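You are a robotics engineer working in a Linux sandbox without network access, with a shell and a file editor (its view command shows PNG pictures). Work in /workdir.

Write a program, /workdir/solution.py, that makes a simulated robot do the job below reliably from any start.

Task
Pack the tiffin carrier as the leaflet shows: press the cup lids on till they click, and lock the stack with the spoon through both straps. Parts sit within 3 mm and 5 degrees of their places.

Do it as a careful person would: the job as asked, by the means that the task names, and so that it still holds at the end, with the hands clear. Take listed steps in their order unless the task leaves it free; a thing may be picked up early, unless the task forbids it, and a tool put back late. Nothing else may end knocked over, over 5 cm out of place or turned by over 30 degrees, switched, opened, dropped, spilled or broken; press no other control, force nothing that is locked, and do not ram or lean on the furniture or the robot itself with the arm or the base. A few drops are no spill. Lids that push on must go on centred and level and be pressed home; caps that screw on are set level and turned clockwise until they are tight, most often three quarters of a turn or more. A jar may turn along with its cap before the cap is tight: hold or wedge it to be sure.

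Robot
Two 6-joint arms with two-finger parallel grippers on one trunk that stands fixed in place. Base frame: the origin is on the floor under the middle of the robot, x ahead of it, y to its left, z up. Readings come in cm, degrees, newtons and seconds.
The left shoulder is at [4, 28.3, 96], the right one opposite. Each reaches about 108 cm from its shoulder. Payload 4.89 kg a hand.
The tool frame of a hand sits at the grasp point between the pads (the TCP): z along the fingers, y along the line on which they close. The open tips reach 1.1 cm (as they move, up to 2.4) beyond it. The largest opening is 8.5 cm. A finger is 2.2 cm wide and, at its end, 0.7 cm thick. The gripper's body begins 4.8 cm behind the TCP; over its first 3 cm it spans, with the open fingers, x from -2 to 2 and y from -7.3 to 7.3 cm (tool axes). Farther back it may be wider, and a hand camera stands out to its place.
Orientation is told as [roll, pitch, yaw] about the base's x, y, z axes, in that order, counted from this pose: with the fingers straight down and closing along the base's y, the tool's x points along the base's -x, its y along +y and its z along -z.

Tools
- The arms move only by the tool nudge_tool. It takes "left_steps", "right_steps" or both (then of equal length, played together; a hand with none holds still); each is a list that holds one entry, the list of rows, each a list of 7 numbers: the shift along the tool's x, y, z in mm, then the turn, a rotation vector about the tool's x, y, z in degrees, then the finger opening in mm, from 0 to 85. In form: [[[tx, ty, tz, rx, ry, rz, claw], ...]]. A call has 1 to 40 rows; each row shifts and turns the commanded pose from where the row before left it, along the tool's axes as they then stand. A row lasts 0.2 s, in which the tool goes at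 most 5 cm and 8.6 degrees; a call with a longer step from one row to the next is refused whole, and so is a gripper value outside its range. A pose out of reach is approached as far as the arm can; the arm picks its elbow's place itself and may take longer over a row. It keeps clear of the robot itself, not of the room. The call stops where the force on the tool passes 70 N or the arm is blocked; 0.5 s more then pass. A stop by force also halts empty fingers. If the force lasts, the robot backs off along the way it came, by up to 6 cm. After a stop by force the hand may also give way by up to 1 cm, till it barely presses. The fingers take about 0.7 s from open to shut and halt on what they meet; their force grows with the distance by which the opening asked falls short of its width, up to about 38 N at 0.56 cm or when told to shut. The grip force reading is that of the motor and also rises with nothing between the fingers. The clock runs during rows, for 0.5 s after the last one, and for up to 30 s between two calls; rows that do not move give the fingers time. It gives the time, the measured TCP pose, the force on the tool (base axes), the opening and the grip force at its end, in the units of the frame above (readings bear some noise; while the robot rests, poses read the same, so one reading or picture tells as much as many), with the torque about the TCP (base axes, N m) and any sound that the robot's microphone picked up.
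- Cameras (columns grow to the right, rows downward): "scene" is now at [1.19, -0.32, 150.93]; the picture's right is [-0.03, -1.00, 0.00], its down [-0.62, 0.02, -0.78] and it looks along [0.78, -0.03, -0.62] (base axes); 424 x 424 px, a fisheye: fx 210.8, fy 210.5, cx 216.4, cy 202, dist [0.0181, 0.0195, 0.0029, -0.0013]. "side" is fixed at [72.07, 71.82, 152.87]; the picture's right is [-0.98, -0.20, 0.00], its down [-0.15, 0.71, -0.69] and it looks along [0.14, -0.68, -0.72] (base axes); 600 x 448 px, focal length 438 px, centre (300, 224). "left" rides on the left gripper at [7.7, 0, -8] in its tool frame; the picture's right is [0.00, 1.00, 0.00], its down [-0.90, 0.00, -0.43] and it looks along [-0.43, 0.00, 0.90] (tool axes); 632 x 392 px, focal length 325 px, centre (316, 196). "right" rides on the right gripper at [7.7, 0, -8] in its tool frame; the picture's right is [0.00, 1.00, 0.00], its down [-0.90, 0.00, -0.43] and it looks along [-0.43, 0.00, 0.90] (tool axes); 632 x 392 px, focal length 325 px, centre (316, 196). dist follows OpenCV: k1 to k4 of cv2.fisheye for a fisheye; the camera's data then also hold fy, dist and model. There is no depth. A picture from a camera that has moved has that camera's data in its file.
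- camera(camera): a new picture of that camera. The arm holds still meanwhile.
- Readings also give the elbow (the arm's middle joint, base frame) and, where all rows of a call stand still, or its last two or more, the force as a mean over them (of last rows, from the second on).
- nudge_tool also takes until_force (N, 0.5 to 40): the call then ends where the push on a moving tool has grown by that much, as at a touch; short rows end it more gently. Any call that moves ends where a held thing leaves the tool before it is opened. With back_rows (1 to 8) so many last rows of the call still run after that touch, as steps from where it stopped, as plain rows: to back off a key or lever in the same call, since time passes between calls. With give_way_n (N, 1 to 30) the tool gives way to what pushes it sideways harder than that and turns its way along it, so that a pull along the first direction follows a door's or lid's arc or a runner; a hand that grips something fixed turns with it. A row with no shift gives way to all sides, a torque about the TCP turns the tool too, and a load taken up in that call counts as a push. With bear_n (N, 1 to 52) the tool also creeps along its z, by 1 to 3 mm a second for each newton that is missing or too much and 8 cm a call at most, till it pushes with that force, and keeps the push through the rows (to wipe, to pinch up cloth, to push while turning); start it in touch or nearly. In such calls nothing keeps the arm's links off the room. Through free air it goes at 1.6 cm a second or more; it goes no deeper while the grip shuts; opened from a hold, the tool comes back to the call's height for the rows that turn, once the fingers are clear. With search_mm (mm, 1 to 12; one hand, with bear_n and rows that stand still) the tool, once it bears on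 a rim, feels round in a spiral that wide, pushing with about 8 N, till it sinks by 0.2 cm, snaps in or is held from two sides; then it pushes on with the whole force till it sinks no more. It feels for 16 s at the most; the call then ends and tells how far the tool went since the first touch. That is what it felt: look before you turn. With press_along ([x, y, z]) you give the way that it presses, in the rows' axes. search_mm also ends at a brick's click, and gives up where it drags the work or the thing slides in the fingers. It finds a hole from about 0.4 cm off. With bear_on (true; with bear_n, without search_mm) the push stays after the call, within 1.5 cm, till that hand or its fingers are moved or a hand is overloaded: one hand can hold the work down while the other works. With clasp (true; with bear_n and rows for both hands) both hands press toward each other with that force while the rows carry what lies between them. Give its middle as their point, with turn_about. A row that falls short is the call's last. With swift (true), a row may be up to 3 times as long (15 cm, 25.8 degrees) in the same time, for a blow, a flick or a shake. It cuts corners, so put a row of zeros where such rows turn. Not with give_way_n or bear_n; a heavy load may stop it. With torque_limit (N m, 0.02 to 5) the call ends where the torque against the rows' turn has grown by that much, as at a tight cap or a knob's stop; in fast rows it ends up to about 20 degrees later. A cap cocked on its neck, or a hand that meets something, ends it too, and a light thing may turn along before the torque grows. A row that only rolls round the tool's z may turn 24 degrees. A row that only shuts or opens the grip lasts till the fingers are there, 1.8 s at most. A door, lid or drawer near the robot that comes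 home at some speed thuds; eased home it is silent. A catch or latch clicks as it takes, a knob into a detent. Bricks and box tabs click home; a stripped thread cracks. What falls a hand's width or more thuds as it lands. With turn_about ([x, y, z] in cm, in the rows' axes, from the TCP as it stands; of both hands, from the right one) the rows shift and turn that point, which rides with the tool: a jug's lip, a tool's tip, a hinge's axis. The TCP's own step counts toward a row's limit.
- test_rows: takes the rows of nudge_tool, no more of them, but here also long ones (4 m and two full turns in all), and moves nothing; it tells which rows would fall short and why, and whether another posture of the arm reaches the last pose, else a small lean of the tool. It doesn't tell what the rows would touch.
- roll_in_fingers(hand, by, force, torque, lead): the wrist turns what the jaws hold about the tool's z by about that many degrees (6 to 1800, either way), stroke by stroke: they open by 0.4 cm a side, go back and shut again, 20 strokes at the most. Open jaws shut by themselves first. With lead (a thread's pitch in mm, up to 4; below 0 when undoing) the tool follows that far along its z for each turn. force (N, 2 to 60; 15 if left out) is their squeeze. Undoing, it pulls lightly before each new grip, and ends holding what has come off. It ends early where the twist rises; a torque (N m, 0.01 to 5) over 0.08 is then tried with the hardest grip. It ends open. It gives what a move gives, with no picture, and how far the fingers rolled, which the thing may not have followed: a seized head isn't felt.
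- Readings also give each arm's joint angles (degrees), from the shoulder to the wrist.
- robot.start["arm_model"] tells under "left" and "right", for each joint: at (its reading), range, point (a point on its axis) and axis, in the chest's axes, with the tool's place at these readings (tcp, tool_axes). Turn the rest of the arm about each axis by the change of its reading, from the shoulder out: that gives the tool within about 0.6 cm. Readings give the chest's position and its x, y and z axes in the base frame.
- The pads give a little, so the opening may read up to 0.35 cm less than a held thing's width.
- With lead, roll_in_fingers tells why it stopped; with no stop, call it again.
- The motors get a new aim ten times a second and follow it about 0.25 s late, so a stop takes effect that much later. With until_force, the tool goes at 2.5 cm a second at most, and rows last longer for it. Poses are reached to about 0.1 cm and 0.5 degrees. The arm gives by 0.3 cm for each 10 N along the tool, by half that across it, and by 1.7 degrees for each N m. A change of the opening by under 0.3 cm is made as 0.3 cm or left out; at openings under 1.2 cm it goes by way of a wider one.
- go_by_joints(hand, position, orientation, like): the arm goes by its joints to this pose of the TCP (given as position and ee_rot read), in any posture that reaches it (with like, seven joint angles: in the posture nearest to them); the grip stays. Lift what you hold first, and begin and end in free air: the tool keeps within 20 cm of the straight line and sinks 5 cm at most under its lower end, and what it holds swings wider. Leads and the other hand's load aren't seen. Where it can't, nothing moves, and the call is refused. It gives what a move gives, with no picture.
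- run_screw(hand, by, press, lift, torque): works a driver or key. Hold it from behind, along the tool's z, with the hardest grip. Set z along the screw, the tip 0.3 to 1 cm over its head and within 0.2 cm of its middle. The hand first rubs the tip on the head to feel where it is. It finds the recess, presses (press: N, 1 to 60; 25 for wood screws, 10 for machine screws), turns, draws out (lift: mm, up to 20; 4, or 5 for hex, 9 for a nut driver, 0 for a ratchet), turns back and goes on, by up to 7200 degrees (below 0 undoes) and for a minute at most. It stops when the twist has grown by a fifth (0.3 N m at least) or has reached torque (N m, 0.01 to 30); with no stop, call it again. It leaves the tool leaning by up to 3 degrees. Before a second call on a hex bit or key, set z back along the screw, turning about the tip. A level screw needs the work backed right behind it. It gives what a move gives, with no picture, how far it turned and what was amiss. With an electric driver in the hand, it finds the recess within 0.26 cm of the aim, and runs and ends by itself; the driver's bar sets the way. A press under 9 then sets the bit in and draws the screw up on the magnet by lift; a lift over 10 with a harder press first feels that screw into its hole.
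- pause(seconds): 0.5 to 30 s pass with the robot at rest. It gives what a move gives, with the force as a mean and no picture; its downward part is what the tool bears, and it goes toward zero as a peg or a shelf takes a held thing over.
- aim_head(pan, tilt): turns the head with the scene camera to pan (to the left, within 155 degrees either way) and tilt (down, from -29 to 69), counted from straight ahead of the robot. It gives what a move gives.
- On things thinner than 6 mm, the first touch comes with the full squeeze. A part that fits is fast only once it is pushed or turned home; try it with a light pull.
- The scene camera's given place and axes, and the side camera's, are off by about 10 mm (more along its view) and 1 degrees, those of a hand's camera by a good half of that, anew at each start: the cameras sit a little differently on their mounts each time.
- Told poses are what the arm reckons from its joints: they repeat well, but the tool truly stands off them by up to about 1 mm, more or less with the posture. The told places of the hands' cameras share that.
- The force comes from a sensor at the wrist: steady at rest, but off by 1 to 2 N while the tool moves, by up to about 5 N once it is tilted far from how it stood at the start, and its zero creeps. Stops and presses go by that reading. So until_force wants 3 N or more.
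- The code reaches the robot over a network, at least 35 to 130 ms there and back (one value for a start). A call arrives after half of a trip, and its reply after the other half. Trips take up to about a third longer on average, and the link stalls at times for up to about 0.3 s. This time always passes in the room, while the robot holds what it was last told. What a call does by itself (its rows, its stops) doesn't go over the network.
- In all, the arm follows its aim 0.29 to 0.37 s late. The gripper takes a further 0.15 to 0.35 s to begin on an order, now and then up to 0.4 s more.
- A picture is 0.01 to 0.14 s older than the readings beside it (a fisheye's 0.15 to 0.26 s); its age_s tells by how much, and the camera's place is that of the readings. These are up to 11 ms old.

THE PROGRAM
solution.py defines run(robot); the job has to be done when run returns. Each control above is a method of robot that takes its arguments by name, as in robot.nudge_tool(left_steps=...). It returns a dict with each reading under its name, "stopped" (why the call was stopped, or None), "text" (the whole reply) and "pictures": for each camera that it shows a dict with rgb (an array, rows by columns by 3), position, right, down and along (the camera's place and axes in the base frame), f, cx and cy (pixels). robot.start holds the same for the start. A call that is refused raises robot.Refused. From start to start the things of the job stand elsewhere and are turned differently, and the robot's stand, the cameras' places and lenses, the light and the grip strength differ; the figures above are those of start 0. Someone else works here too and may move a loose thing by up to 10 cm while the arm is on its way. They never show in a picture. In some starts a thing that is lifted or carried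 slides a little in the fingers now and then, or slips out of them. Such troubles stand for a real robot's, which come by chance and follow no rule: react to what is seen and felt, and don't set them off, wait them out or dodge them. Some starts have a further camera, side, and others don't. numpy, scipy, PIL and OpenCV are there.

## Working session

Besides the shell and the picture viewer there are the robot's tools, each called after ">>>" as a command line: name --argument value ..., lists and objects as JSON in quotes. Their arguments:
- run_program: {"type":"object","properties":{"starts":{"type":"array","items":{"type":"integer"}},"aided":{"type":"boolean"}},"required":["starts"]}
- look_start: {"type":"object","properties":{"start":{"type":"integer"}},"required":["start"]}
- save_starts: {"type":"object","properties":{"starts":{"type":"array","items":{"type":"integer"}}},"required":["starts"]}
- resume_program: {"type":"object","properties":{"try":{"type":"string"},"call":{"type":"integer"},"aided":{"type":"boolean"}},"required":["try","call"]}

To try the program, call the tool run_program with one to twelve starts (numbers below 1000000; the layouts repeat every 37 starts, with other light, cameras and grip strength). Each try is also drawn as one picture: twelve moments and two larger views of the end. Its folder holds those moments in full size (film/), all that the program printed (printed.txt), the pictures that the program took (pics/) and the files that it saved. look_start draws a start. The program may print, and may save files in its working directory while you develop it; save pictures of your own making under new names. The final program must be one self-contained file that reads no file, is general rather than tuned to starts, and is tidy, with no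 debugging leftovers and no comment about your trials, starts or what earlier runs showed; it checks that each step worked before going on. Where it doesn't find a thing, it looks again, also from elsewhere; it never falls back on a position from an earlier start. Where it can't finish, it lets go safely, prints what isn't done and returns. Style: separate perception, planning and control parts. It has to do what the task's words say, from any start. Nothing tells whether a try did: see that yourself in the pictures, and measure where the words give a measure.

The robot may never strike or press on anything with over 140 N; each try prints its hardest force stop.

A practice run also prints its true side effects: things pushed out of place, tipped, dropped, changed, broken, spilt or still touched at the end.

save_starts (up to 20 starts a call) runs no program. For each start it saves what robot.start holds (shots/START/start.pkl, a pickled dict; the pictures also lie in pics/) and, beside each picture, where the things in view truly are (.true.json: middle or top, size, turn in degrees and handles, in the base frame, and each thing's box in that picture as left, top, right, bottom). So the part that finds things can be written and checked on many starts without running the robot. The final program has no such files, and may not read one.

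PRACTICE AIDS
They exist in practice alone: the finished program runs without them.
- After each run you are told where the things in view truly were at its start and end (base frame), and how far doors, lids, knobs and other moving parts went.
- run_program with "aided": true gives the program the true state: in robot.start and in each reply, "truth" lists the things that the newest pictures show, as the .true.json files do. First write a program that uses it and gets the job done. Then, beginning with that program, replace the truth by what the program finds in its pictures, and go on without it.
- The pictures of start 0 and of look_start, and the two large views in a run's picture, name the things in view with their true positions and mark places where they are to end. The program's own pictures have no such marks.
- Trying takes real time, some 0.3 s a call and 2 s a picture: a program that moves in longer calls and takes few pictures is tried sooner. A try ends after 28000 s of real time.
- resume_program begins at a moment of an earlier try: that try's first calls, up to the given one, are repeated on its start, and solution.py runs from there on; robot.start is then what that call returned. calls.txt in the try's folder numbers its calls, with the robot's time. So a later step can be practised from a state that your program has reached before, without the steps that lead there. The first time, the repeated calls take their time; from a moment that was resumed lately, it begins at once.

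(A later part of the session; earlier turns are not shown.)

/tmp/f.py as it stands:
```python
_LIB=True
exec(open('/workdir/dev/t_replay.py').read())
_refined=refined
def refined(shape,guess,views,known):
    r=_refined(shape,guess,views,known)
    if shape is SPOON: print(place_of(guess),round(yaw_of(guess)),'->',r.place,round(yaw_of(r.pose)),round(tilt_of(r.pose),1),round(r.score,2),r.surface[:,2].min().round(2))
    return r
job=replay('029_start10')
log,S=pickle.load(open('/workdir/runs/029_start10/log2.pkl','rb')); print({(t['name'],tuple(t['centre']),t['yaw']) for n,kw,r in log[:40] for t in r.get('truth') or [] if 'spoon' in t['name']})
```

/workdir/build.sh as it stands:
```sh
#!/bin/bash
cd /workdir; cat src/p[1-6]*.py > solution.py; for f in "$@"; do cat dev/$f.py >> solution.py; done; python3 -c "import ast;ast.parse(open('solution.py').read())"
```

>>> run_program --starts '[172,173,174,175,176,177,178,179,180,181,182,183]'

```text
start 172: the program ran to its end; ended at 1562 s after 701 calls; force stops 0; side effects: none; picture: runs/078_start172/film.png
truly, at the start (base frame, cm): tiffin frame middle [83.0, -9.9, 83.2], turned -141.0 degrees; deep tiffin tin middle [78.2, 9.3, 78.6], turned 45.0 degrees; tiffin cover middle [85.9, 29.1, 76.6], turned 111.0 degrees; flatbread tin middle [103.3, 29.6, 77.4], turned -81.0 degrees; relish cup middle [74.6, -23.9, 77.1], turned -41.0 degrees; tiffin divider middle [93.8, -52.1, 77.4], turned 62.0 degrees; fried dumpling middle [74.9, -43.7, 77.4], turned -112.0 degrees; relish cup middle [76.0, -34.3, 77.1], turned 90.0 degrees; deep tiffin tin middle [96.1, 12.2, 78.6], turned 90.0 degrees; fried dumpling middle [90.9, -32.8, 77.4], turned 130.0 degrees; tiffin handle middle [97.5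, -31.5, 79.1], turned -90.0 degrees; relish cup middle [80.7, -51.6, 77.1], turned -135.0 degrees; fried dumpling middle [90.9, -39.6, 77.4], turned 170.0 degrees; locking spoon middle [103.3, -34.9, 76.7], turned -90.0 degrees; relish cup lid middle [87.9, -24.8, 76.7], turned 142.0 degrees; relish cup lid middle [83.7, -34.3, 76.7], turned 90.0 degrees
truly, at the end (base frame, cm): tiffin frame middle [79.9, -9.5, 83.2], turned -89.0 degrees; deep tiffin tin middle [79.8, -9.5, 77.4], turned -43.0 degrees; tiffin cover middle [79.7, -9.5, 89.5], turned 142.0 degrees; flatbread tin middle [79.7, -9.5, 87.2], turned -90.0 degrees; relish cup middle [82.9, -9.4, 76.4], turned -45.0 degrees; tiffin divider middle [79.1, -10.7, 82.2], turned 152.0 degrees; fried dumpling middle [81.4, -12.2, 82.2], turned -162.0 degrees; relish cup middle [78.2, -6.9, 76.4], turned 37.0 degrees; deep tiffin tin middle [79.7, -9.5, 82.9], turned 72.0 degrees; fried dumpling middle [76.5, -9.5, 82.2], turned 132.0 degrees; tiffin handle middle [79.8, -9.4, 93.3], turned -89.0 degrees; relish cup middle [78.4, -12.1, 76.4], turned -44.0 degrees; fried dumpling middle [81.3, -6.7, 82.2], turned -88.0 degrees; locking spoon middle [80.0, -11.9, 90.9], turned -89.0 degrees; relish cup lid middle [78.4, -12.1, 78.6], turned 60.0 degrees; relish cup lid middle [78.2, -6.9, 78.6], turned 17.0 degrees
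The carrier is packed and locked.

start 173: the program ran to its end; ended at 1555 s after 683 calls; force stops 0; side effects: none; picture: runs/078_start173/film.png
truly, at the start (base frame, cm): tiffin frame middle [87.6, -8.9, 83.2], turned 28.0 degrees; deep tiffin tin middle [69.6, 10.4, 78.6], turned 155.0 degrees; tiffin cover middle [71.0, 30.0, 76.6], turned -165.0 degrees; flatbread tin middle [92.0, 34.9, 77.4], turned 28.0 degrees; relish cup middle [71.4, -23.8, 77.1], turned -24.0 degrees; tiffin divider middle [89.7, -46.3, 77.4], turned 0.0 degrees; fried dumpling middle [85.9, -26.0, 77.4], turned 90.0 degrees; relish cup middle [71.0, -34.3, 77.1], turned 90.0 degrees; deep tiffin tin middle [91.1, 14.4, 78.6], turned -113.0 degrees; fried dumpling middle [85.9, -32.8, 77.4], turned 130.0 degrees; tiffin handle middle [92.5, -31.5, 79.1], turned -90.0 degrees; relish cup middle [71.0, -42.1, 77.1], turned 90.0 degrees; fried dumpling middle [69.8, -50.3, 77.4], turned -108.0 degrees; locking spoon middle [98.3, -34.9, 76.7], turned -90.0 degrees; relish cup lid middle [77.3, -52.4, 76.7], turned 168.0 degrees; relish cup lid middle [78.7, -34.3, 76.7], turned 90.0 degrees
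truly, at the end (base frame, cm): tiffin frame middle [74.6, -7.9, 83.2], turned 91.0 degrees; deep tiffin tin middle [74.6, -7.9, 77.4], turned 87.0 degrees; tiffin cover middle [74.6, -7.9, 89.5], turned -153.0 degrees; flatbread tin middle [74.6, -7.9, 87.2], turned -19.0 degrees; relish cup middle [77.6, -7.9, 76.4], turned -26.0 degrees; tiffin divider middle [73.9, -6.8, 82.2], turned 31.0 degrees; fried dumpling middle [71.3, -8.0, 82.2], turned 91.0 degrees; relish cup middle [73.0, -5.2, 76.4], turned 11.0 degrees; deep tiffin tin middle [74.5, -7.9, 82.9], turned -110.0 degrees; fried dumpling middle [76.2, -5.1, 82.2], turned 162.0 degrees; tiffin handle middle [74.6, -7.9, 93.3], turned 90.0 degrees; relish cup middle [73.1, -10.7, 76.4], turned 163.0 degrees; fried dumpling middle [76.2, -10.7, 82.2], turned -148.0 degrees; locking spoon middle [74.5, -10.2, 90.9], turned -90.0 degrees; relish cup lid middle [77.6, -7.9, 78.6], turned -133.0 degrees; relish cup lid middle [73.1, -10.7, 78.6], turned 162.0 degrees
The carrier is packed and locked.

start 174: the program ran to its end; ended at 1860 s after 901 calls; force stops 0; side effects: none; picture: runs/078_start174/film.png
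truly, at the start (base frame, cm): tiffin frame middle [85.3, 2.0, 83.2], turned 97.0 degrees; deep tiffin tin middle [74.6, 22.1, 78.6], turned -142.0 degrees; tiffin cover middle [70.0, 42.9, 76.6], turned 53.0 degrees; flatbread tin middle [95.3, 47.4, 77.3], turned 135.0 degrees; relish cup middle [70.0, -17.8, 77.1], turned 73.0 degrees; tiffin divider middle [91.8, -45.3, 77.4], turned 158.0 degrees; fried dumpling middle [89.0, -7.9, 75.9], turned -62.0 degrees; relish cup middle [69.9, -24.3, 77.1], turned 87.0 degrees; deep tiffin tin middle [91.8, 24.0, 78.6], turned 87.0 degrees; fried dumpling middle [84.9, -23.7, 77.4], turned 127.0 degrees; tiffin handle middle [91.5, -22.8, 79.1], turned -93.0 degrees; relish cup middle [72.0, -42.4, 77.1], turned -162.0 degrees; fried dumpling middle [78.1, -33.7, 77.4], turned 60.0 degrees; locking spoon middle [97.1, -26.6, 76.7], turned -93.0 degrees; relish cup lid middle [78.0, -17.0, 76.7], turned 87.0 degrees; relish cup lid middle [77.6, -24.8, 76.7], turned 87.0 degrees
truly, at the end (base frame, cm): tiffin frame middle [74.8, 1.8, 83.2], turned 90.0 degrees; deep tiffin tin middle [74.8, 1.8, 77.4], turned 158.0 degrees; tiffin cover middle [74.8, 1.8, 89.5], turned 43.0 degrees; flatbread tin middle [74.8, 1.8, 87.2], turned 4.0 degrees; relish cup middle [77.9, 1.7, 76.4], turned 27.0 degrees; tiffin divider middle [76.1, 1.8, 82.2], turned -89.0 degrees; relish cup middle [73.2, 4.4, 76.4], turned 25.0 degrees; deep tiffin tin middle [74.7, 1.8, 82.9], turned 88.0 degrees; fried dumpling middle [76.4, 4.7, 82.2], turned -173.0 degrees; tiffin handle middle [74.8, 1.8, 93.3], turned -90.0 degrees; relish cup middle [73.3, -0.9, 76.4], turned -79.0 degrees; fried dumpling middle [76.5, -1.3, 82.2], turned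 0.0 degrees; locking spoon middle [74.8, -0.5, 90.9], turned -90.0 degrees; relish cup lid middle [73.3, -0.9, 78.6], turned 147.0 degrees; relish cup lid middle [73.2, 4.4, 78.6], turned 154.0 degrees; relish cup lid middle [77.9, 1.7, 78.6], turned 11.0 degrees
Setback: the dumpling had fallen over.
Setback: the dumpling had fallen over.
The carrier is packed and locked.

start 175: the program ran to its end; ended at 1792 s after 835 calls; force stops 0; side effects: none; picture: runs/078_start175/film.png
truly, at the start (base frame, cm): tiffin frame middle [80.0, -2.9, 83.2], turned -8.0 degrees; deep tiffin tin middle [73.9, 18.6, 78.6], turned 54.0 degrees; tiffin cover middle [71.0, 46.5, 76.5], turned 110.0 degrees; flatbread tin middle [92.5, 41.8, 77.4], turned -175.0 degrees; relish cup middle [70.1, -17.8, 77.1], turned 90.0 degrees; tiffin divider middle [88.8, -37.6, 77.4], turned 0.0 degrees; fried dumpling middle [85.0, -17.2, 77.4], turned 90.0 degrees; relish cup middle [70.1, -25.6, 77.1], turned 90.0 degrees; deep tiffin tin middle [92.5, 25.6, 78.6], turned 97.0 degrees; fried dumpling middle [85.0, -24.0, 77.4], turned 130.0 degrees; tiffin handle middle [91.6, -22.7, 79.1], turned -90.0 degrees; relish cup middle [71.6, -33.8, 77.1], turned -79.0 degrees; fried dumpling middle [85.0, -30.8, 77.4], turned 170.0 degrees; locking spoon middle [97.4, -26.2, 76.7], turned -90.0 degrees; relish cup lid middle [77.8, -17.7, 76.7], turned 90.0 degrees; relish cup lid middle [77.8, -25.5, 76.7], turned 90.0 degrees
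truly, at the end (base frame, cm): tiffin frame middle [74.5, 0.6, 83.2], turned 89.0 degrees; deep tiffin tin middle [74.6, 0.6, 77.4], turned -9.0 degrees; tiffin cover middle [74.5, 0.6, 89.5], turned 52.0 degrees; flatbread tin middle [74.4, 0.6, 87.2], turned 173.0 degrees; relish cup middle [77.7, 0.6, 76.4], turned 66.0 degrees; tiffin divider middle [73.9, 1.8, 82.2], turned 29.0 degrees; fried dumpling middle [76.3, 3.5, 82.2], turned 134.0 degrees; relish cup middle [73.1, 3.4, 76.4], turned 178.0 degrees; deep tiffin tin middle [74.5, 0.6, 82.9], turned 94.0 degrees; fried dumpling middle [76.1, -2.3, 82.2], turned 29.0 degrees; tiffin handle middle [74.5, 0.6, 93.3], turned -91.0 degrees; relish cup middle [73.1, -2.0, 76.4], turned -10.0 degrees; fried dumpling middle [71.3, 0.7, 82.2], turned 168.0 degrees; locking spoon middle [74.4, -1.8, 90.9], turned -91.0 degrees; relish cup lid middle [77.7, 0.6, 78.6], turned 76.0 degrees; relish cup lid middle [73.1, 3.4, 78.6], turned 12.0 degrees
Setback: the cup slipped out of the fingers.
Setback: the cup had fallen over.
Setback: the lid isn't where it was.
Setback: the cover slipped out of the fingers.
The carrier is packed and locked.

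start 176: the program ran to its end; ended at 1792 s after 822 calls; force stops 0; side effects: none; picture: runs/078_start176/film.png
truly, at the start (base frame, cm): tiffin frame middle [78.2, -16.4, 83.2], turned -171.0 degrees; deep tiffin tin middle [71.9, 5.9, 78.6], turned 152.0 degrees; tiffin cover middle [73.2, 30.7, 76.6], turned 102.0 degrees; flatbread tin middle [91.2, 22.4, 77.4], turned -101.0 degrees; relish cup middle [73.8, -29.3, 76.5], turned 12.0 degrees; tiffin divider middle [94.8, -58.9, 77.4], turned 170.0 degrees; fried dumpling middle [76.9, -56.4, 77.4], turned -24.0 degrees; relish cup middle [69.7, -41.4, 77.1], turned 91.0 degrees; deep tiffin tin middle [90.8, 4.8, 78.6], turned -94.0 degrees; fried dumpling middle [84.6, -39.6, 77.4], turned 131.0 degrees; tiffin handle middle [91.1, -38.1, 79.1], turned -89.0 degrees; relish cup middle [69.9, -49.2, 77.1], turned 91.0 degrees; fried dumpling middle [84.7, -46.4, 77.4], turned 171.0 degrees; locking spoon middle [97.0, -41.5, 76.7], turned -89.0 degrees; relish cup lid middle [82.4, -31.3, 76.7], turned 27.0 degrees; relish cup lid middle [77.4, -41.3, 76.7], turned 91.0 degrees
truly, at the end (base frame, cm): tiffin frame middle [75.0, -13.8, 83.2], turned -92.0 degrees; deep tiffin tin middle [75.1, -13.8, 77.4], turned 66.0 degrees; tiffin cover middle [75.1, -13.9, 89.5], turned 124.0 degrees; flatbread tin middle [75.1, -13.8, 87.2], turned -89.0 degrees; relish cup middle [78.2, -14.0, 76.4], turned -70.0 degrees; tiffin divider middle [76.4, -13.8, 82.2], turned -92.0 degrees; fried dumpling middle [76.7, -16.7, 82.2], turned -66.0 degrees; relish cup middle [73.6, -11.0, 76.4], turned 58.0 degrees; deep tiffin tin middle [75.1, -13.8, 82.9], turned -91.0 degrees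; fried dumpling middle [76.8, -11.1, 82.2], turned -140.0 degrees; tiffin handle middle [75.0, -13.8, 93.3], turned 88.0 degrees; relish cup middle [73.4, -16.5, 76.4], turned 170.0 degrees; fried dumpling middle [71.7, -13.7, 82.2], turned 180.0 degrees; locking spoon middle [75.0, -16.0, 90.9], turned -92.0 degrees; relish cup lid middle [73.6, -11.0, 78.6], turned -46.0 degrees; relish cup lid middle [78.2, -14.0, 78.6], turned 58.0 degrees
Setback: the deep tin has slid in the fingers.
Setback: the cup had to be put where it can be gripped.
Setback: the spoon slipped out of the fingers.
The carrier is packed and locked.

start 177: the program ran to its end; ended at 1897 s after 910 calls; force stops 0; side effects: none; picture: runs/078_start177/film.png
truly, at the start (base frame, cm): tiffin frame middle [78.6, -1.2, 83.2], turned -67.0 degrees; deep tiffin tin middle [73.8, 22.6, 78.6], turned 172.0 degrees; tiffin cover middle [70.5, 43.2, 76.6], turned 150.0 degrees; flatbread tin middle [95.0, 47.4, 77.2], turned 64.0 degrees; relish cup middle [70.4, -15.0, 77.1], turned -39.0 degrees; tiffin divider middle [87.2, -42.7, 77.4], turned 70.0 degrees; fried dumpling middle [85.9, -16.0, 77.4], turned 90.0 degrees; relish cup middle [71.0, -24.3, 77.1], turned 90.0 degrees; deep tiffin tin middle [94.3, 25.3, 78.6], turned 96.0 degrees; fried dumpling middle [96.7, -39.4, 77.4], turned -175.0 degrees; tiffin handle middle [92.5, -21.5, 79.1], turned -90.0 degrees; relish cup middle [70.1, -36.2, 77.1], turned 123.0 degrees; fried dumpling middle [85.9, -29.6, 77.4], turned 170.0 degrees; locking spoon middle [98.3, -25.0, 76.7], turned -90.0 degrees; relish cup lid middle [78.7, -16.5, 76.7], turned 90.0 degrees; relish cup lid middle [78.7, -24.3, 76.7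], turned 90.0 degrees
truly, at the end (base frame, cm): tiffin frame middle [75.5, 1.5, 83.2], turned -90.0 degrees; deep tiffin tin middle [75.5, 1.6, 77.4], turned 102.0 degrees; tiffin cover middle [75.5, 1.5, 89.5], turned 149.0 degrees; flatbread tin middle [75.5, 1.5, 87.2], turned -65.0 degrees; relish cup middle [78.6, 1.5, 76.4], turned -51.0 degrees; tiffin divider middle [74.8, 0.3, 82.2], turned 149.0 degrees; fried dumpling middle [77.2, -1.4, 82.2], turned 18.0 degrees; relish cup middle [73.9, 4.2, 76.4], turned 23.0 degrees; deep tiffin tin middle [75.4, 1.5, 82.9], turned 85.0 degrees; fried dumpling middle [72.2, 1.6, 82.2], turned -161.0 degrees; tiffin handle middle [75.5, 1.5, 93.3], turned -91.0 degrees; relish cup middle [74.0, -1.1, 76.4], turned -163.0 degrees; fried dumpling middle [77.1, 4.3, 82.2], turned -131.0 degrees; locking spoon middle [75.6, -0.8, 90.9], turned -90.0 degrees; relish cup lid middle [78.6, 1.5, 78.6], turned 78.0 degrees; relish cup lid middle [73.9, 4.2, 78.6], turned 164.0 degrees
Setback: the deep tin isn't where it was.
Setback: the dumpling slipped out of the fingers.
Setback: the dumpling slipped out of the fingers.
The carrier is packed and locked.

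start 178: the program ran to its end; ended at 1505 s after 681 calls; force stops 0; side effects: none; picture: runs/078_start178/film.png
truly, at the start (base frame, cm): tiffin frame middle [89.5, 3.0, 83.2], turned 92.0 degrees; deep tiffin tin middle [70.3, 16.7, 78.6], turned -30.0 degrees; tiffin cover middle [74.3, 39.9, 76.6], turned 22.0 degrees; flatbread tin middle [93.9, 45.3, 77.4], turned 122.0 degrees; relish cup middle [69.6, -15.8, 77.1], turned 92.0 degrees; tiffin divider middle [89.0, -34.9, 77.4], turned 2.0 degrees; fried dumpling middle [85.3, -21.2, 77.4], turned 30.0 degrees; relish cup middle [69.9, -23.6, 77.1], turned 92.0 degrees; deep tiffin tin middle [94.1, 24.7, 78.6], turned 4.0 degrees; fried dumpling middle [78.1, -40.9, 77.4], turned -121.0 degrees; tiffin handle middle [91.3, -20.0, 79.1], turned -88.0 degrees; relish cup middle [70.2, -30.0, 77.1], turned -174.0 degrees; fried dumpling middle [85.0, -28.3, 77.4], turned 172.0 degrees; locking spoon middle [97.2, -23.3, 76.7], turned -88.0 degrees; relish cup lid middle [79.4, -13.1, 76.7], turned 166.0 degrees; relish cup lid middle [77.6, -23.3, 76.7], turned 92.0 degrees
truly, at the end (base frame, cm): tiffin frame middle [76.0, 0.3, 83.2], turned 90.0 degrees; deep tiffin tin middle [76.0, 0.4, 77.4], turned -97.0 degrees; tiffin cover middle [75.9, 0.5, 89.5], turned -28.0 degrees; flatbread tin middle [75.9, 0.4, 87.2], turned 124.0 degrees; relish cup middle [79.0, 0.3, 76.4], turned 67.0 degrees; tiffin divider middle [75.3, 1.6, 82.2], turned 29.0 degrees; fried dumpling middle [72.7, 0.5, 82.2], turned 19.0 degrees; relish cup middle [74.5, 3.1, 76.4], turned -19.0 degrees; deep tiffin tin middle [76.0, 0.4, 82.9], turned -5.0 degrees; fried dumpling middle [77.5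, -2.4, 82.2], turned -170.0 degrees; tiffin handle middle [76.0, 0.4, 93.3], turned -91.0 degrees; relish cup middle [74.4, -2.3, 76.4], turned -103.0 degrees; fried dumpling middle [77.6, 3.2, 82.2], turned -148.0 degrees; locking spoon middle [76.0, -1.9, 90.9], turned -91.0 degrees; relish cup lid middle [74.4, -2.3, 78.6], turned -134.0 degrees; relish cup lid middle [79.0, 0.3, 78.6], turned 137.0 degrees
The carrier is packed and locked.

start 179: the program ran to its end; ended at 1600 s after 733 calls; force stops 0; side effects: none; picture: runs/078_start179/film.png
truly, at the start (base frame, cm): tiffin frame middle [84.5, 2.1, 83.2], turned 143.0 degrees; deep tiffin tin middle [74.9, 22.3, 78.6], turned 148.0 degrees; tiffin cover middle [76.9, 43.9, 76.6], turned -116.0 degrees; flatbread tin middle [99.3, 40.4, 77.4], turned 6.0 degrees; relish cup middle [78.6, -23.6, 77.1], turned -7.0 degrees; tiffin divider middle [91.1, -41.4, 77.4], turned -87.0 degrees; fried dumpling middle [85.9, -14.3, 77.4], turned 90.0 degrees; relish cup middle [70.8, -19.3, 77.1], turned 11.0 degrees; deep tiffin tin middle [92.1, 24.4, 78.6], turned 87.0 degrees; fried dumpling middle [79.2, -15.5, 77.4], turned 129.0 degrees; tiffin handle middle [92.5, -19.8, 79.1], turned -90.0 degrees; relish cup middle [71.0, -30.4, 77.1], turned 90.0 degrees; fried dumpling middle [86.1, -22.3, 77.4], turned -155.0 degrees; locking spoon middle [98.3, -23.2, 76.7], turned -90.0 degrees; relish cup lid middle [74.4, -41.1, 76.7], turned 87.0 degrees; relish cup lid middle [77.3, -34.8, 76.7], turned 180.0 degrees
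truly, at the end (base frame, cm): tiffin frame middle [75.7, 3.0, 83.2], turned 90.0 degrees; deep tiffin tin middle [75.7, 3.0, 77.4], turned 90.0 degrees; tiffin cover middle [75.8, 2.9, 89.5], turned -165.0 degrees; flatbread tin middle [75.8, 3.0, 87.2], turned -115.0 degrees; relish cup middle [78.9, 2.9, 76.4], turned -25.0 degrees; tiffin divider middle [77.1, 2.9, 82.2], turned -90.0 degrees; fried dumpling middle [77.3, 5.8, 82.2], turned 138.0 degrees; relish cup middle [74.1, 5.6, 76.4], turned -60.0 degrees; deep tiffin tin middle [75.7, 2.9, 82.9], turned 88.0 degrees; fried dumpling middle [77.4, 0.2, 82.2], turned 64.0 degrees; tiffin handle middle [75.7, 3.0, 93.3], turned -90.0 degrees; relish cup middle [74.2, 0.2, 76.4], turned 161.0 degrees; fried dumpling middle [72.5, 2.8, 82.2], turned -159.0 degrees; locking spoon middle [75.8, 0.6, 90.9], turned -90.0 degrees; relish cup lid middle [78.9, 2.9, 78.6], turned 30.0 degrees; relish cup lid middle [74.1, 5.6, 78.6], turned 121.0 degrees
Setback: the cup slipped out of the fingers.
The carrier is packed and locked.

start 180: the program ran to its end; ended at 1517 s after 682 calls; force stops 0; side effects: none; picture: runs/078_start180/film.png
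truly, at the start (base frame, cm): tiffin frame middle [77.2, -6.6, 83.2], turned -99.0 degrees; deep tiffin tin middle [69.6, 11.3, 78.6], turned 155.0 degrees; tiffin cover middle [72.3, 26.7, 76.6], turned 86.0 degrees; flatbread tin middle [88.6, 31.2, 77.4], turned 35.0 degrees; relish cup middle [72.9, -42.9, 77.1], turned 75.0 degrees; tiffin divider middle [83.5, -47.7, 77.4], turned -3.0 degrees; fried dumpling middle [80.7, -27.2, 77.4], turned 87.0 degrees; relish cup middle [65.4, -34.8, 77.1], turned 87.0 degrees; deep tiffin tin middle [86.1, 11.9, 78.6], turned -3.0 degrees; fried dumpling middle [80.3, -34.0, 77.4], turned 127.0 degrees; tiffin handle middle [87.0, -33.0, 79.1], turned -93.0 degrees; relish cup middle [65.0, -42.6, 77.1], turned 87.0 degrees; fried dumpling middle [80.0, -40.8, 77.4], turned 167.0 degrees; locking spoon middle [92.6, -36.8, 76.7], turned -93.0 degrees; relish cup lid middle [72.7, -53.7, 76.7], turned -20.0 degrees; relish cup lid middle [73.1, -35.2, 76.7], turned 87.0 degrees
truly, at the end (base frame, cm): tiffin frame middle [70.0, -10.5, 83.2], turned -92.0 degrees; deep tiffin tin middle [70.0, -10.5, 77.4], turned 96.0 degrees; tiffin cover middle [70.0, -10.5, 89.5], turned 18.0 degrees; flatbread tin middle [70.0, -10.5, 87.2], turned -25.0 degrees; relish cup middle [73.2, -10.5, 76.4], turned 82.0 degrees; tiffin divider middle [69.3, -9.4, 82.2], turned 29.0 degrees; fried dumpling middle [66.8, -10.4, 82.2], turned 85.0 degrees; relish cup middle [68.6, -7.7, 76.4], turned 57.0 degrees; deep tiffin tin middle [70.0, -10.5, 82.9], turned -23.0 degrees; fried dumpling middle [71.8, -7.8, 82.2], turned 156.0 degrees; tiffin handle middle [70.0, -10.5, 93.3], turned 88.0 degrees; relish cup middle [68.4, -13.2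, 76.4], turned 160.0 degrees; fried dumpling middle [71.6, -13.4, 82.2], turned 145.0 degrees; locking spoon middle [69.9, -12.8, 90.9], turned -92.0 degrees; relish cup lid middle [68.6, -7.7, 78.6], turned 0.0 degrees; relish cup lid middle [68.4, -13.2, 78.6], turned 161.0 degrees
The carrier is packed and locked.

start 181: the program ran to its end; ended at 2253 s after 1079 calls; force stops 0; side effects: none; picture: runs/078_start181/film.png
truly, at the start (base frame, cm): tiffin frame middle [81.9, 3.5, 83.2], turned 103.0 degrees; deep tiffin tin middle [76.1, 24.4, 78.6], turned 86.0 degrees; tiffin cover middle [71.0, 41.0, 76.6], turned 132.0 degrees; flatbread tin middle [90.6, 40.2, 77.4], turned -34.0 degrees; relish cup middle [71.0, -16.5, 77.1], turned 90.0 degrees; tiffin divider middle [89.7, -36.3, 77.4], turned 0.0 degrees; fried dumpling middle [80.5, -49.4, 75.9], turned -115.0 degrees; relish cup middle [86.4, -22.7, 77.1], turned 15.0 degrees; deep tiffin tin middle [91.2, 21.5, 78.6], turned 88.0 degrees; fried dumpling middle [70.7, -40.4, 77.4], turned -158.0 degrees; tiffin handle middle [92.5, -21.5, 79.1], turned -90.0 degrees; relish cup middle [71.0, -32.1, 77.1], turned 90.0 degrees; fried dumpling middle [85.9, -29.6, 77.4], turned 170.0 degrees; locking spoon middle [98.3, -24.9, 76.7], turned -90.0 degrees; relish cup lid middle [78.7, -16.5, 76.7], turned 90.0 degrees; relish cup lid middle [78.7, -24.3, 76.7], turned 90.0 degrees
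truly, at the end (base frame, cm): tiffin frame middle [75.1, 0.4, 83.2], turned 91.0 degrees; deep tiffin tin middle [75.0, 0.3, 77.4], turned 11.0 degrees; tiffin cover middle [75.0, 0.4, 89.5], turned 46.0 degrees; flatbread tin middle [75.1, 0.3, 87.2], turned -60.0 degrees; relish cup middle [78.2, 0.3, 76.4], turned 80.0 degrees; tiffin divider middle [74.3, 1.6, 82.2], turned 31.0 degrees; fried dumpling middle [76.6, 3.2, 82.3], turned -25.0 degrees; relish cup middle [73.4, 3.0, 76.4], turned 74.0 degrees; deep tiffin tin middle [75.1, 0.4, 82.9], turned 93.0 degrees; fried dumpling middle [76.8, -2.5, 82.2], turned 154.0 degrees; tiffin handle middle [75.1, 0.3, 93.3], turned -89.0 degrees; relish cup middle [73.5, -2.4, 76.4], turned 166.0 degrees; fried dumpling middle [71.7, 0.3, 82.2], turned 170.0 degrees; locking spoon middle [75.2, -1.9, 90.9], turned -88.0 degrees; relish cup lid middle [73.4, 3.0, 78.6], turned 8.0 degrees; relish cup lid middle [78.2, 0.3, 78.6], turned 89.0 degrees
Setback: the rolled dumpling isn't where it was.
Setback: the rolled dumpling isn't where it was.
Setback: the rolled dumpling isn't where it was.
Setback: the rolled dumpling isn't where it was.
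Setback: the rolled dumpling isn't where it was.
Setback: the rolled dumpling isn't where it was.
Setback: the dumpling slipped out of the fingers.
Setback: the dumpling had dropped into the carrier.
The carrier is packed and locked.

start 182: the program ran to its end; ended at 1587 s after 718 calls; force stops 0; side effects: none; picture: runs/078_start182/film.png
truly, at the start (base frame, cm): tiffin frame middle [78.6, -5.1, 83.2], turned -1.0 degrees; deep tiffin tin middle [66.0, 11.6, 78.6], turned -104.0 degrees; tiffin cover middle [66.5, 38.1, 76.6], turned -105.0 degrees; flatbread tin middle [89.7, 38.3, 77.4], turned 3.0 degrees; relish cup middle [65.1, -20.3, 77.1], turned 92.0 degrees; tiffin divider middle [84.3, -44.4, 77.4], turned -6.0 degrees; fried dumpling middle [73.4, -35.6, 77.4], turned -111.0 degrees; relish cup middle [65.4, -28.1, 77.1], turned 92.0 degrees; deep tiffin tin middle [85.2, 20.0, 78.6], turned -133.0 degrees; fried dumpling middle [80.2, -26.0, 77.4], turned 132.0 degrees; tiffin handle middle [86.8, -24.4, 79.1], turned -88.0 degrees; relish cup middle [65.7, -35.9, 77.1], turned 92.0 degrees; fried dumpling middle [80.5, -32.8, 77.4], turned 172.0 degrees; locking spoon middle [92.7, -27.7, 76.7], turned -88.0 degrees; relish cup lid middle [72.8, -20.0, 76.7], turned 92.0 degrees; relish cup lid middle [73.1, -27.8, 76.7], turned 92.0 degrees
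truly, at the end (base frame, cm): tiffin frame middle [70.5, -5.9, 83.2], turned -90.0 degrees; deep tiffin tin middle [70.6, -5.9, 77.4], turned -166.0 degrees; tiffin cover middle [70.6, -6.0, 89.5], turned -147.0 degrees; flatbread tin middle [70.6, -5.9, 87.2], turned -29.0 degrees; relish cup middle [73.6, -5.9, 76.4], turned 68.0 degrees; tiffin divider middle [69.8, -4.8, 82.2], turned 30.0 degrees; fried dumpling middle [72.2, -8.8, 82.2], turned -162.0 degrees; relish cup middle [69.0, -3.3, 76.4], turned 6.0 degrees; deep tiffin tin middle [70.6, -5.9, 82.9], turned 174.0 degrees; fried dumpling middle [72.1, -3.0, 82.2], turned -137.0 degrees; tiffin handle middle [70.6, -5.8, 93.3], turned -90.0 degrees; relish cup middle [69.0, -8.6, 76.4], turned 157.0 degrees; fried dumpling middle [67.2, -5.9, 82.2], turned 171.0 degrees; locking spoon middle [70.6, -8.2, 90.9], turned -90.0 degrees; relish cup lid middle [69.0, -3.3, 78.6], turned 149.0 degrees; relish cup lid middle [69.0, -8.6, 78.6], turned 168.0 degrees
The carrier is packed and locked.

start 183: the program ran to its end; ended at 1607 s after 714 calls; force stops 0; side effects: none; picture: runs/078_start183/film.png
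truly, at the start (base frame, cm): tiffin frame middle [86.7, -12.8, 83.2], turned 163.0 degrees; deep tiffin tin middle [65.3, 5.9, 78.6], turned 33.0 degrees; tiffin cover middle [67.7, 32.9, 76.4], turned -174.0 degrees; flatbread tin middle [87.3, 33.5, 77.3], turned 171.0 degrees; relish cup middle [64.6, -29.4, 77.1], turned 90.0 degrees; tiffin divider middle [83.4, -49.1, 77.4], turned 0.0 degrees; fried dumpling middle [79.5, -33.6, 77.4], turned -54.0 degrees; relish cup middle [64.6, -37.2, 77.1], turned 90.0 degrees; deep tiffin tin middle [82.8, 11.8, 78.6], turned 4.0 degrees; fried dumpling middle [64.7, -53.0, 77.4], turned -156.0 degrees; tiffin handle middle [86.1, -34.3, 79.1], turned -90.0 degrees; relish cup middle [64.7, -45.0, 77.1], turned 90.0 degrees; fried dumpling middle [72.7, -53.9, 77.4], turned -51.0 degrees; locking spoon middle [91.9, -37.7, 76.7], turned -90.0 degrees; relish cup lid middle [72.3, -29.4, 76.7], turned 90.0 degrees; relish cup lid middle [72.3, -37.2, 76.7], turned 90.0 degrees
truly, at the end (base frame, cm): tiffin frame middle [69.4, -12.0, 83.2], turned 90.0 degrees; deep tiffin tin middle [69.4, -12.0, 77.4], turned -18.0 degrees; tiffin cover middle [69.3, -12.1, 89.5], turned 104.0 degrees; flatbread tin middle [69.4, -12.1, 87.2], turned 96.0 degrees; relish cup middle [72.4, -12.0, 76.4], turned 114.0 degrees; tiffin divider middle [68.7, -10.9, 82.2], turned 30.0 degrees; fried dumpling middle [66.0, -12.0, 82.2], turned -53.0 degrees; relish cup middle [67.8, -9.3, 76.4], turned 59.0 degrees; deep tiffin tin middle [69.4, -12.0, 82.9], turned -48.0 degrees; fried dumpling middle [71.0, -14.9, 82.2], turned 165.0 degrees; tiffin handle middle [69.4, -12.1, 93.3], turned 91.0 degrees; relish cup middle [67.8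, -14.7, 76.4], turned 168.0 degrees; fried dumpling middle [71.0, -9.3, 82.2], turned 29.0 degrees; locking spoon middle [69.4, -14.2, 90.9], turned -89.0 degrees; relish cup lid middle [72.4, -12.0, 78.6], turned 123.0 degrees; relish cup lid middle [67.8, -9.3, 78.6], turned 31.0 degrees
Setback: the fingers didn't close on the divider.
The carrier is packed and locked.
```

```bash
cd /workdir; ls runs/078_start181 runs/078_start181/film | head -40; cp -r src src_078; ./build.sh trace
```

```text
runs/078_start181:
calls.txt
film
film.png
pics
printed.txt
solution.py

runs/078_start181/film:
00_0s.png
01_61s.png
02_120s.png
03_207s.png
04_345s.png
05_537s.png
06_826s.png
07_1026s.png
08_1264s.png
09_1557s.png
10_1919s.png
11_2253s.png
```

>>> run_program --starts '[181,183,174,176,177]' --aided true

```text
start 181: the program ran to its end; ended at 2059 s after 962 calls; force stops 0; side effects: none; picture: runs/079_start181/film.png
truly, at the start (base frame, cm): tiffin frame middle [81.9, 3.5, 83.2], turned 103.0 degrees; deep tiffin tin middle [76.1, 24.4, 78.6], turned 86.0 degrees; tiffin cover middle [71.0, 41.0, 76.6], turned 132.0 degrees; flatbread tin middle [90.6, 40.2, 77.4], turned -34.0 degrees; relish cup middle [71.0, -16.5, 77.1], turned 90.0 degrees; tiffin divider middle [89.7, -36.3, 77.4], turned 0.0 degrees; fried dumpling middle [80.5, -49.4, 75.9], turned -115.0 degrees; relish cup middle [86.4, -22.7, 77.1], turned 15.0 degrees; deep tiffin tin middle [91.2, 21.5, 78.6], turned 88.0 degrees; fried dumpling middle [70.7, -40.4, 77.4], turned -158.0 degrees; tiffin handle middle [92.5, -21.5, 79.1], turned -90.0 degrees; relish cup middle [71.0, -32.1, 77.1], turned 90.0 degrees; fried dumpling middle [85.9, -29.6, 77.4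], turned 170.0 degrees; locking spoon middle [98.3, -24.9, 76.7], turned -90.0 degrees; relish cup lid middle [78.7, -16.5, 76.7], turned 90.0 degrees; relish cup lid middle [78.7, -24.3, 76.7], turned 90.0 degrees
truly, at the end (base frame, cm): tiffin frame middle [75.2, 0.6, 83.2], turned 92.0 degrees; deep tiffin tin middle [75.1, 0.6, 77.4], turned 11.0 degrees; tiffin cover middle [75.1, 0.6, 89.5], turned 47.0 degrees; flatbread tin middle [75.1, 0.5, 87.2], turned -57.0 degrees; relish cup middle [78.2, 0.6, 76.4], turned 81.0 degrees; tiffin divider middle [74.4, 1.7, 82.2], turned 32.0 degrees; fried dumpling middle [76.6, 3.3, 82.3], turned -25.0 degrees; relish cup middle [73.5, 3.2, 76.4], turned 75.0 degrees; deep tiffin tin middle [75.1, 0.5, 82.9], turned 94.0 degrees; fried dumpling middle [76.8, -2.2, 82.2], turned 155.0 degrees; tiffin handle middle [75.2, 0.5, 93.3], turned -88.0 degrees; relish cup middle [73.6, -2.2, 76.4], turned 166.0 degrees; fried dumpling middle [71.8, 0.5, 82.2], turned 170.0 degrees; locking spoon middle [75.3, -1.7, 90.9], turned -88.0 degrees; relish cup lid middle [73.5, 3.2, 78.6], turned 9.0 degrees; relish cup lid middle [78.2, 0.6, 78.6], turned 90.0 degrees
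Setback: the rolled dumpling isn't where it was.
Setback: the rolled dumpling isn't where it was.
Setback: the rolled dumpling isn't where it was.
Setback: the rolled dumpling isn't where it was.
Setback: the rolled dumpling isn't where it was.
Setback: the rolled dumpling isn't where it was.
The carrier is packed and locked.

start 183: the program ran to its end; ended at 1701 s after 728 calls; force stops 0; side effects: none; picture: runs/079_start183/film.png
truly, at the start (base frame, cm): tiffin frame middle [86.7, -12.8, 83.2], turned 163.0 degrees; deep tiffin tin middle [65.3, 5.9, 78.6], turned 33.0 degrees; tiffin cover middle [67.7, 32.9, 76.4], turned -174.0 degrees; flatbread tin middle [87.3, 33.5, 77.3], turned 171.0 degrees; relish cup middle [64.6, -29.4, 77.1], turned 90.0 degrees; tiffin divider middle [83.4, -49.1, 77.4], turned 0.0 degrees; fried dumpling middle [79.5, -33.6, 77.4], turned -54.0 degrees; relish cup middle [64.6, -37.2, 77.1], turned 90.0 degrees; deep tiffin tin middle [82.8, 11.8, 78.6], turned 4.0 degrees; fried dumpling middle [64.7, -53.0, 77.4], turned -156.0 degrees; tiffin handle middle [86.1, -34.3, 79.1], turned -90.0 degrees; relish cup middle [64.7, -45.0, 77.1], turned 90.0 degrees; fried dumpling middle [72.7, -53.9, 77.4], turned -51.0 degrees; locking spoon middle [91.9, -37.7, 76.7], turned -90.0 degrees; relish cup lid middle [72.3, -29.4, 76.7], turned 90.0 degrees; relish cup lid middle [72.3, -37.2, 76.7], turned 90.0 degrees
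truly, at the end (base frame, cm): tiffin frame middle [69.3, -11.9, 83.2], turned 90.0 degrees; deep tiffin tin middle [69.3, -11.9, 77.4], turned -18.0 degrees; tiffin cover middle [69.3, -12.0, 89.5], turned 103.0 degrees; flatbread tin middle [69.3, -12.0, 87.2], turned 95.0 degrees; relish cup middle [72.4, -11.9, 76.4], turned 113.0 degrees; tiffin divider middle [68.6, -10.8, 82.2], turned 30.0 degrees; fried dumpling middle [66.0, -11.9, 82.2], turned -53.0 degrees; relish cup middle [67.8, -9.2, 76.4], turned 59.0 degrees; deep tiffin tin middle [69.3, -11.9, 82.9], turned -48.0 degrees; fried dumpling middle [70.9, -14.7, 82.2], turned 165.0 degrees; tiffin handle middle [69.4, -11.9, 93.3], turned 90.0 degrees; relish cup middle [67.8, -14.7, 76.4], turned 168.0 degrees; fried dumpling middle [71.0, -9.1, 82.2], turned 25.0 degrees; locking spoon middle [69.3, -14.2, 90.9], turned -91.0 degrees; relish cup lid middle [72.4, -11.9, 78.6], turned 133.0 degrees; relish cup lid middle [67.8, -9.2, 78.6], turned 31.0 degrees
The carrier is packed and locked.

start 174: the program ran to its end; ended at 1745 s after 830 calls; force stops 0; side effects: none; picture: runs/079_start174/film.png
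truly, at the start (base frame, cm): tiffin frame middle [85.3, 2.0, 83.2], turned 97.0 degrees; deep tiffin tin middle [74.6, 22.1, 78.6], turned -142.0 degrees; tiffin cover middle [70.0, 42.9, 76.6], turned 53.0 degrees; flatbread tin middle [95.3, 47.4, 77.3], turned 135.0 degrees; relish cup middle [70.0, -17.8, 77.1], turned 73.0 degrees; tiffin divider middle [91.8, -45.3, 77.4], turned 158.0 degrees; fried dumpling middle [89.0, -7.9, 75.9], turned -62.0 degrees; relish cup middle [69.9, -24.3, 77.1], turned 87.0 degrees; deep tiffin tin middle [91.8, 24.0, 78.6], turned 87.0 degrees; fried dumpling middle [84.9, -23.7, 77.4], turned 127.0 degrees; tiffin handle middle [91.5, -22.8, 79.1], turned -93.0 degrees; relish cup middle [72.0, -42.4, 77.1], turned -162.0 degrees; fried dumpling middle [78.1, -33.7, 77.4], turned 60.0 degrees; locking spoon middle [97.1, -26.6, 76.7], turned -93.0 degrees; relish cup lid middle [78.0, -17.0, 76.7], turned 87.0 degrees; relish cup lid middle [77.6, -24.8, 76.7], turned 87.0 degrees
truly, at the end (base frame, cm): tiffin frame middle [74.6, 1.8, 83.2], turned 90.0 degrees; deep tiffin tin middle [74.6, 1.8, 77.4], turned 157.0 degrees; tiffin cover middle [74.5, 1.7, 89.5], turned 43.0 degrees; flatbread tin middle [74.6, 1.7, 87.2], turned 3.0 degrees; relish cup middle [77.8, 1.8, 76.4], turned 26.0 degrees; tiffin divider middle [75.9, 1.8, 82.2], turned -90.0 degrees; relish cup middle [73.1, 4.5, 76.4], turned 21.0 degrees; deep tiffin tin middle [74.5, 1.7, 82.9], turned 87.0 degrees; fried dumpling middle [71.4, 1.7, 82.2], turned 131.0 degrees; tiffin handle middle [74.6, 1.8, 93.3], turned -90.0 degrees; relish cup middle [73.1, -1.0, 76.4], turned -79.0 degrees; fried dumpling middle [76.3, -1.2, 82.2], turned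 0.0 degrees; locking spoon middle [74.6, -0.5, 90.9], turned -90.0 degrees; relish cup lid middle [73.1, -1.0, 78.6], turned 145.0 degrees; relish cup lid middle [73.1, 4.5, 78.6], turned 155.0 degrees; relish cup lid middle [77.8, 1.8, 78.6], turned 11.0 degrees
Setback: the dumpling had fallen over.
Setback: the dumpling had fallen over.
The carrier is packed and locked.

start 176: the program ran to its end; ended at 1661 s after 745 calls; force stops 0; side effects: none; picture: runs/079_start176/film.png
truly, at the start (base frame, cm): tiffin frame middle [78.2, -16.4, 83.2], turned -171.0 degrees; deep tiffin tin middle [71.9, 5.9, 78.6], turned 152.0 degrees; tiffin cover middle [73.2, 30.7, 76.6], turned 102.0 degrees; flatbread tin middle [91.2, 22.4, 77.4], turned -101.0 degrees; relish cup middle [73.8, -29.3, 76.5], turned 12.0 degrees; tiffin divider middle [94.8, -58.9, 77.4], turned 170.0 degrees; fried dumpling middle [76.9, -56.4, 77.4], turned -24.0 degrees; relish cup middle [69.7, -41.4, 77.1], turned 91.0 degrees; deep tiffin tin middle [90.8, 4.8, 78.6], turned -94.0 degrees; fried dumpling middle [84.6, -39.6, 77.4], turned 131.0 degrees; tiffin handle middle [91.1, -38.1, 79.1], turned -89.0 degrees; relish cup middle [69.9, -49.2, 77.1], turned 91.0 degrees; fried dumpling middle [84.7, -46.4, 77.4], turned 171.0 degrees; locking spoon middle [97.0, -41.5, 76.7], turned -89.0 degrees; relish cup lid middle [82.4, -31.3, 76.7], turned 27.0 degrees; relish cup lid middle [77.4, -41.3, 76.7], turned 91.0 degrees
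truly, at the end (base frame, cm): tiffin frame middle [75.0, -13.7, 83.2], turned -91.0 degrees; deep tiffin tin middle [75.0, -13.8, 77.4], turned 64.0 degrees; tiffin cover middle [75.0, -13.9, 89.5], turned 125.0 degrees; flatbread tin middle [75.1, -13.8, 87.2], turned -88.0 degrees; relish cup middle [78.0, -13.9, 76.4], turned -28.0 degrees; tiffin divider middle [76.4, -13.9, 82.2], turned -91.0 degrees; fried dumpling middle [76.7, -16.7, 82.2], turned -66.0 degrees; relish cup middle [73.5, -11.0, 76.4], turned 59.0 degrees; deep tiffin tin middle [75.1, -13.8, 82.9], turned -91.0 degrees; fried dumpling middle [76.7, -11.1, 82.2], turned -136.0 degrees; tiffin handle middle [75.0, -13.8, 93.3], turned 89.0 degrees; relish cup middle [73.4, -16.4, 76.4], turned 169.0 degrees; fried dumpling middle [71.8, -13.7, 82.2], turned -180.0 degrees; locking spoon middle [75.0, -16.1, 90.9], turned -91.0 degrees; relish cup lid middle [73.5, -11.0, 78.6], turned -47.0 degrees; relish cup lid middle [78.0, -13.9, 78.6], turned 137.0 degrees
Setback: the cup had to be put where it can be gripped.
The carrier is packed and locked.

start 177: the program ran to its end; ended at 3671 s after 1963 calls; force stops 0; side effects: none; picture: runs/079_start177/film.png
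truly, at the start (base frame, cm): tiffin frame middle [78.6, -1.2, 83.2], turned -67.0 degrees; deep tiffin tin middle [73.8, 22.6, 78.6], turned 172.0 degrees; tiffin cover middle [70.5, 43.2, 76.6], turned 150.0 degrees; flatbread tin middle [95.0, 47.4, 77.2], turned 64.0 degrees; relish cup middle [70.4, -15.0, 77.1], turned -39.0 degrees; tiffin divider middle [87.2, -42.7, 77.4], turned 70.0 degrees; fried dumpling middle [85.9, -16.0, 77.4], turned 90.0 degrees; relish cup middle [71.0, -24.3, 77.1], turned 90.0 degrees; deep tiffin tin middle [94.3, 25.3, 78.6], turned 96.0 degrees; fried dumpling middle [96.7, -39.4, 77.4], turned -175.0 degrees; tiffin handle middle [92.5, -21.5, 79.1], turned -90.0 degrees; relish cup middle [70.1, -36.2, 77.1], turned 123.0 degrees; fried dumpling middle [85.9, -29.6, 77.4], turned 170.0 degrees; locking spoon middle [98.3, -25.0, 76.7], turned -90.0 degrees; relish cup lid middle [78.7, -16.5, 76.7], turned 90.0 degrees; relish cup lid middle [78.7, -24.3, 76.7], turned 90.0 degrees
truly, at the end (base frame, cm): tiffin frame middle [75.4, 1.6, 83.2], turned -90.0 degrees; deep tiffin tin middle [75.4, 1.5, 77.4], turned 102.0 degrees; tiffin cover middle [75.4, 1.6, 89.5], turned 149.0 degrees; flatbread tin middle [75.4, 1.5, 87.2], turned -65.0 degrees; relish cup middle [78.5, 1.5, 76.4], turned -49.0 degrees; tiffin divider middle [74.8, 0.4, 82.2], turned 150.0 degrees; fried dumpling middle [77.0, -1.4, 82.2], turned 18.0 degrees; relish cup middle [73.8, 4.2, 76.4], turned 23.0 degrees; deep tiffin tin middle [75.4, 1.6, 82.9], turned 86.0 degrees; fried dumpling middle [72.2, 1.5, 82.2], turned -175.0 degrees; tiffin handle middle [75.4, 1.6, 93.3], turned -91.0 degrees; relish cup middle [73.9, -1.3, 76.4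], turned -163.0 degrees; fried dumpling middle [77.1, 4.4, 82.2], turned -130.0 degrees; locking spoon middle [75.3, -0.8, 90.9], turned -90.0 degrees; relish cup lid middle [78.5, 1.5, 78.6], turned 79.0 degrees; relish cup lid middle [73.8, 4.2, 78.6], turned 164.0 degrees
of the fingers.
Setback: the dumpling slipped out of the fingers.
Setback: the dumpling slipped out of the fingers.
Setback: the dumpling slipped out of the fingers.
Setback: the dumpling slipped out of the fingers.
Setback: the dumpling slipped out of the fingers.
Setback: the dumpling slipped out of the fingers.
Setback: the dumpling slipped out of the fingers.
Setback: the dumpling slipped out of the fingers.
Setback: the dumpling slipped out of the fingers.
Setback: the dumpling slipped out of the fingers.
Setback: the dumpling slipped out of the fingers.
The carrier is packed and locked.
```

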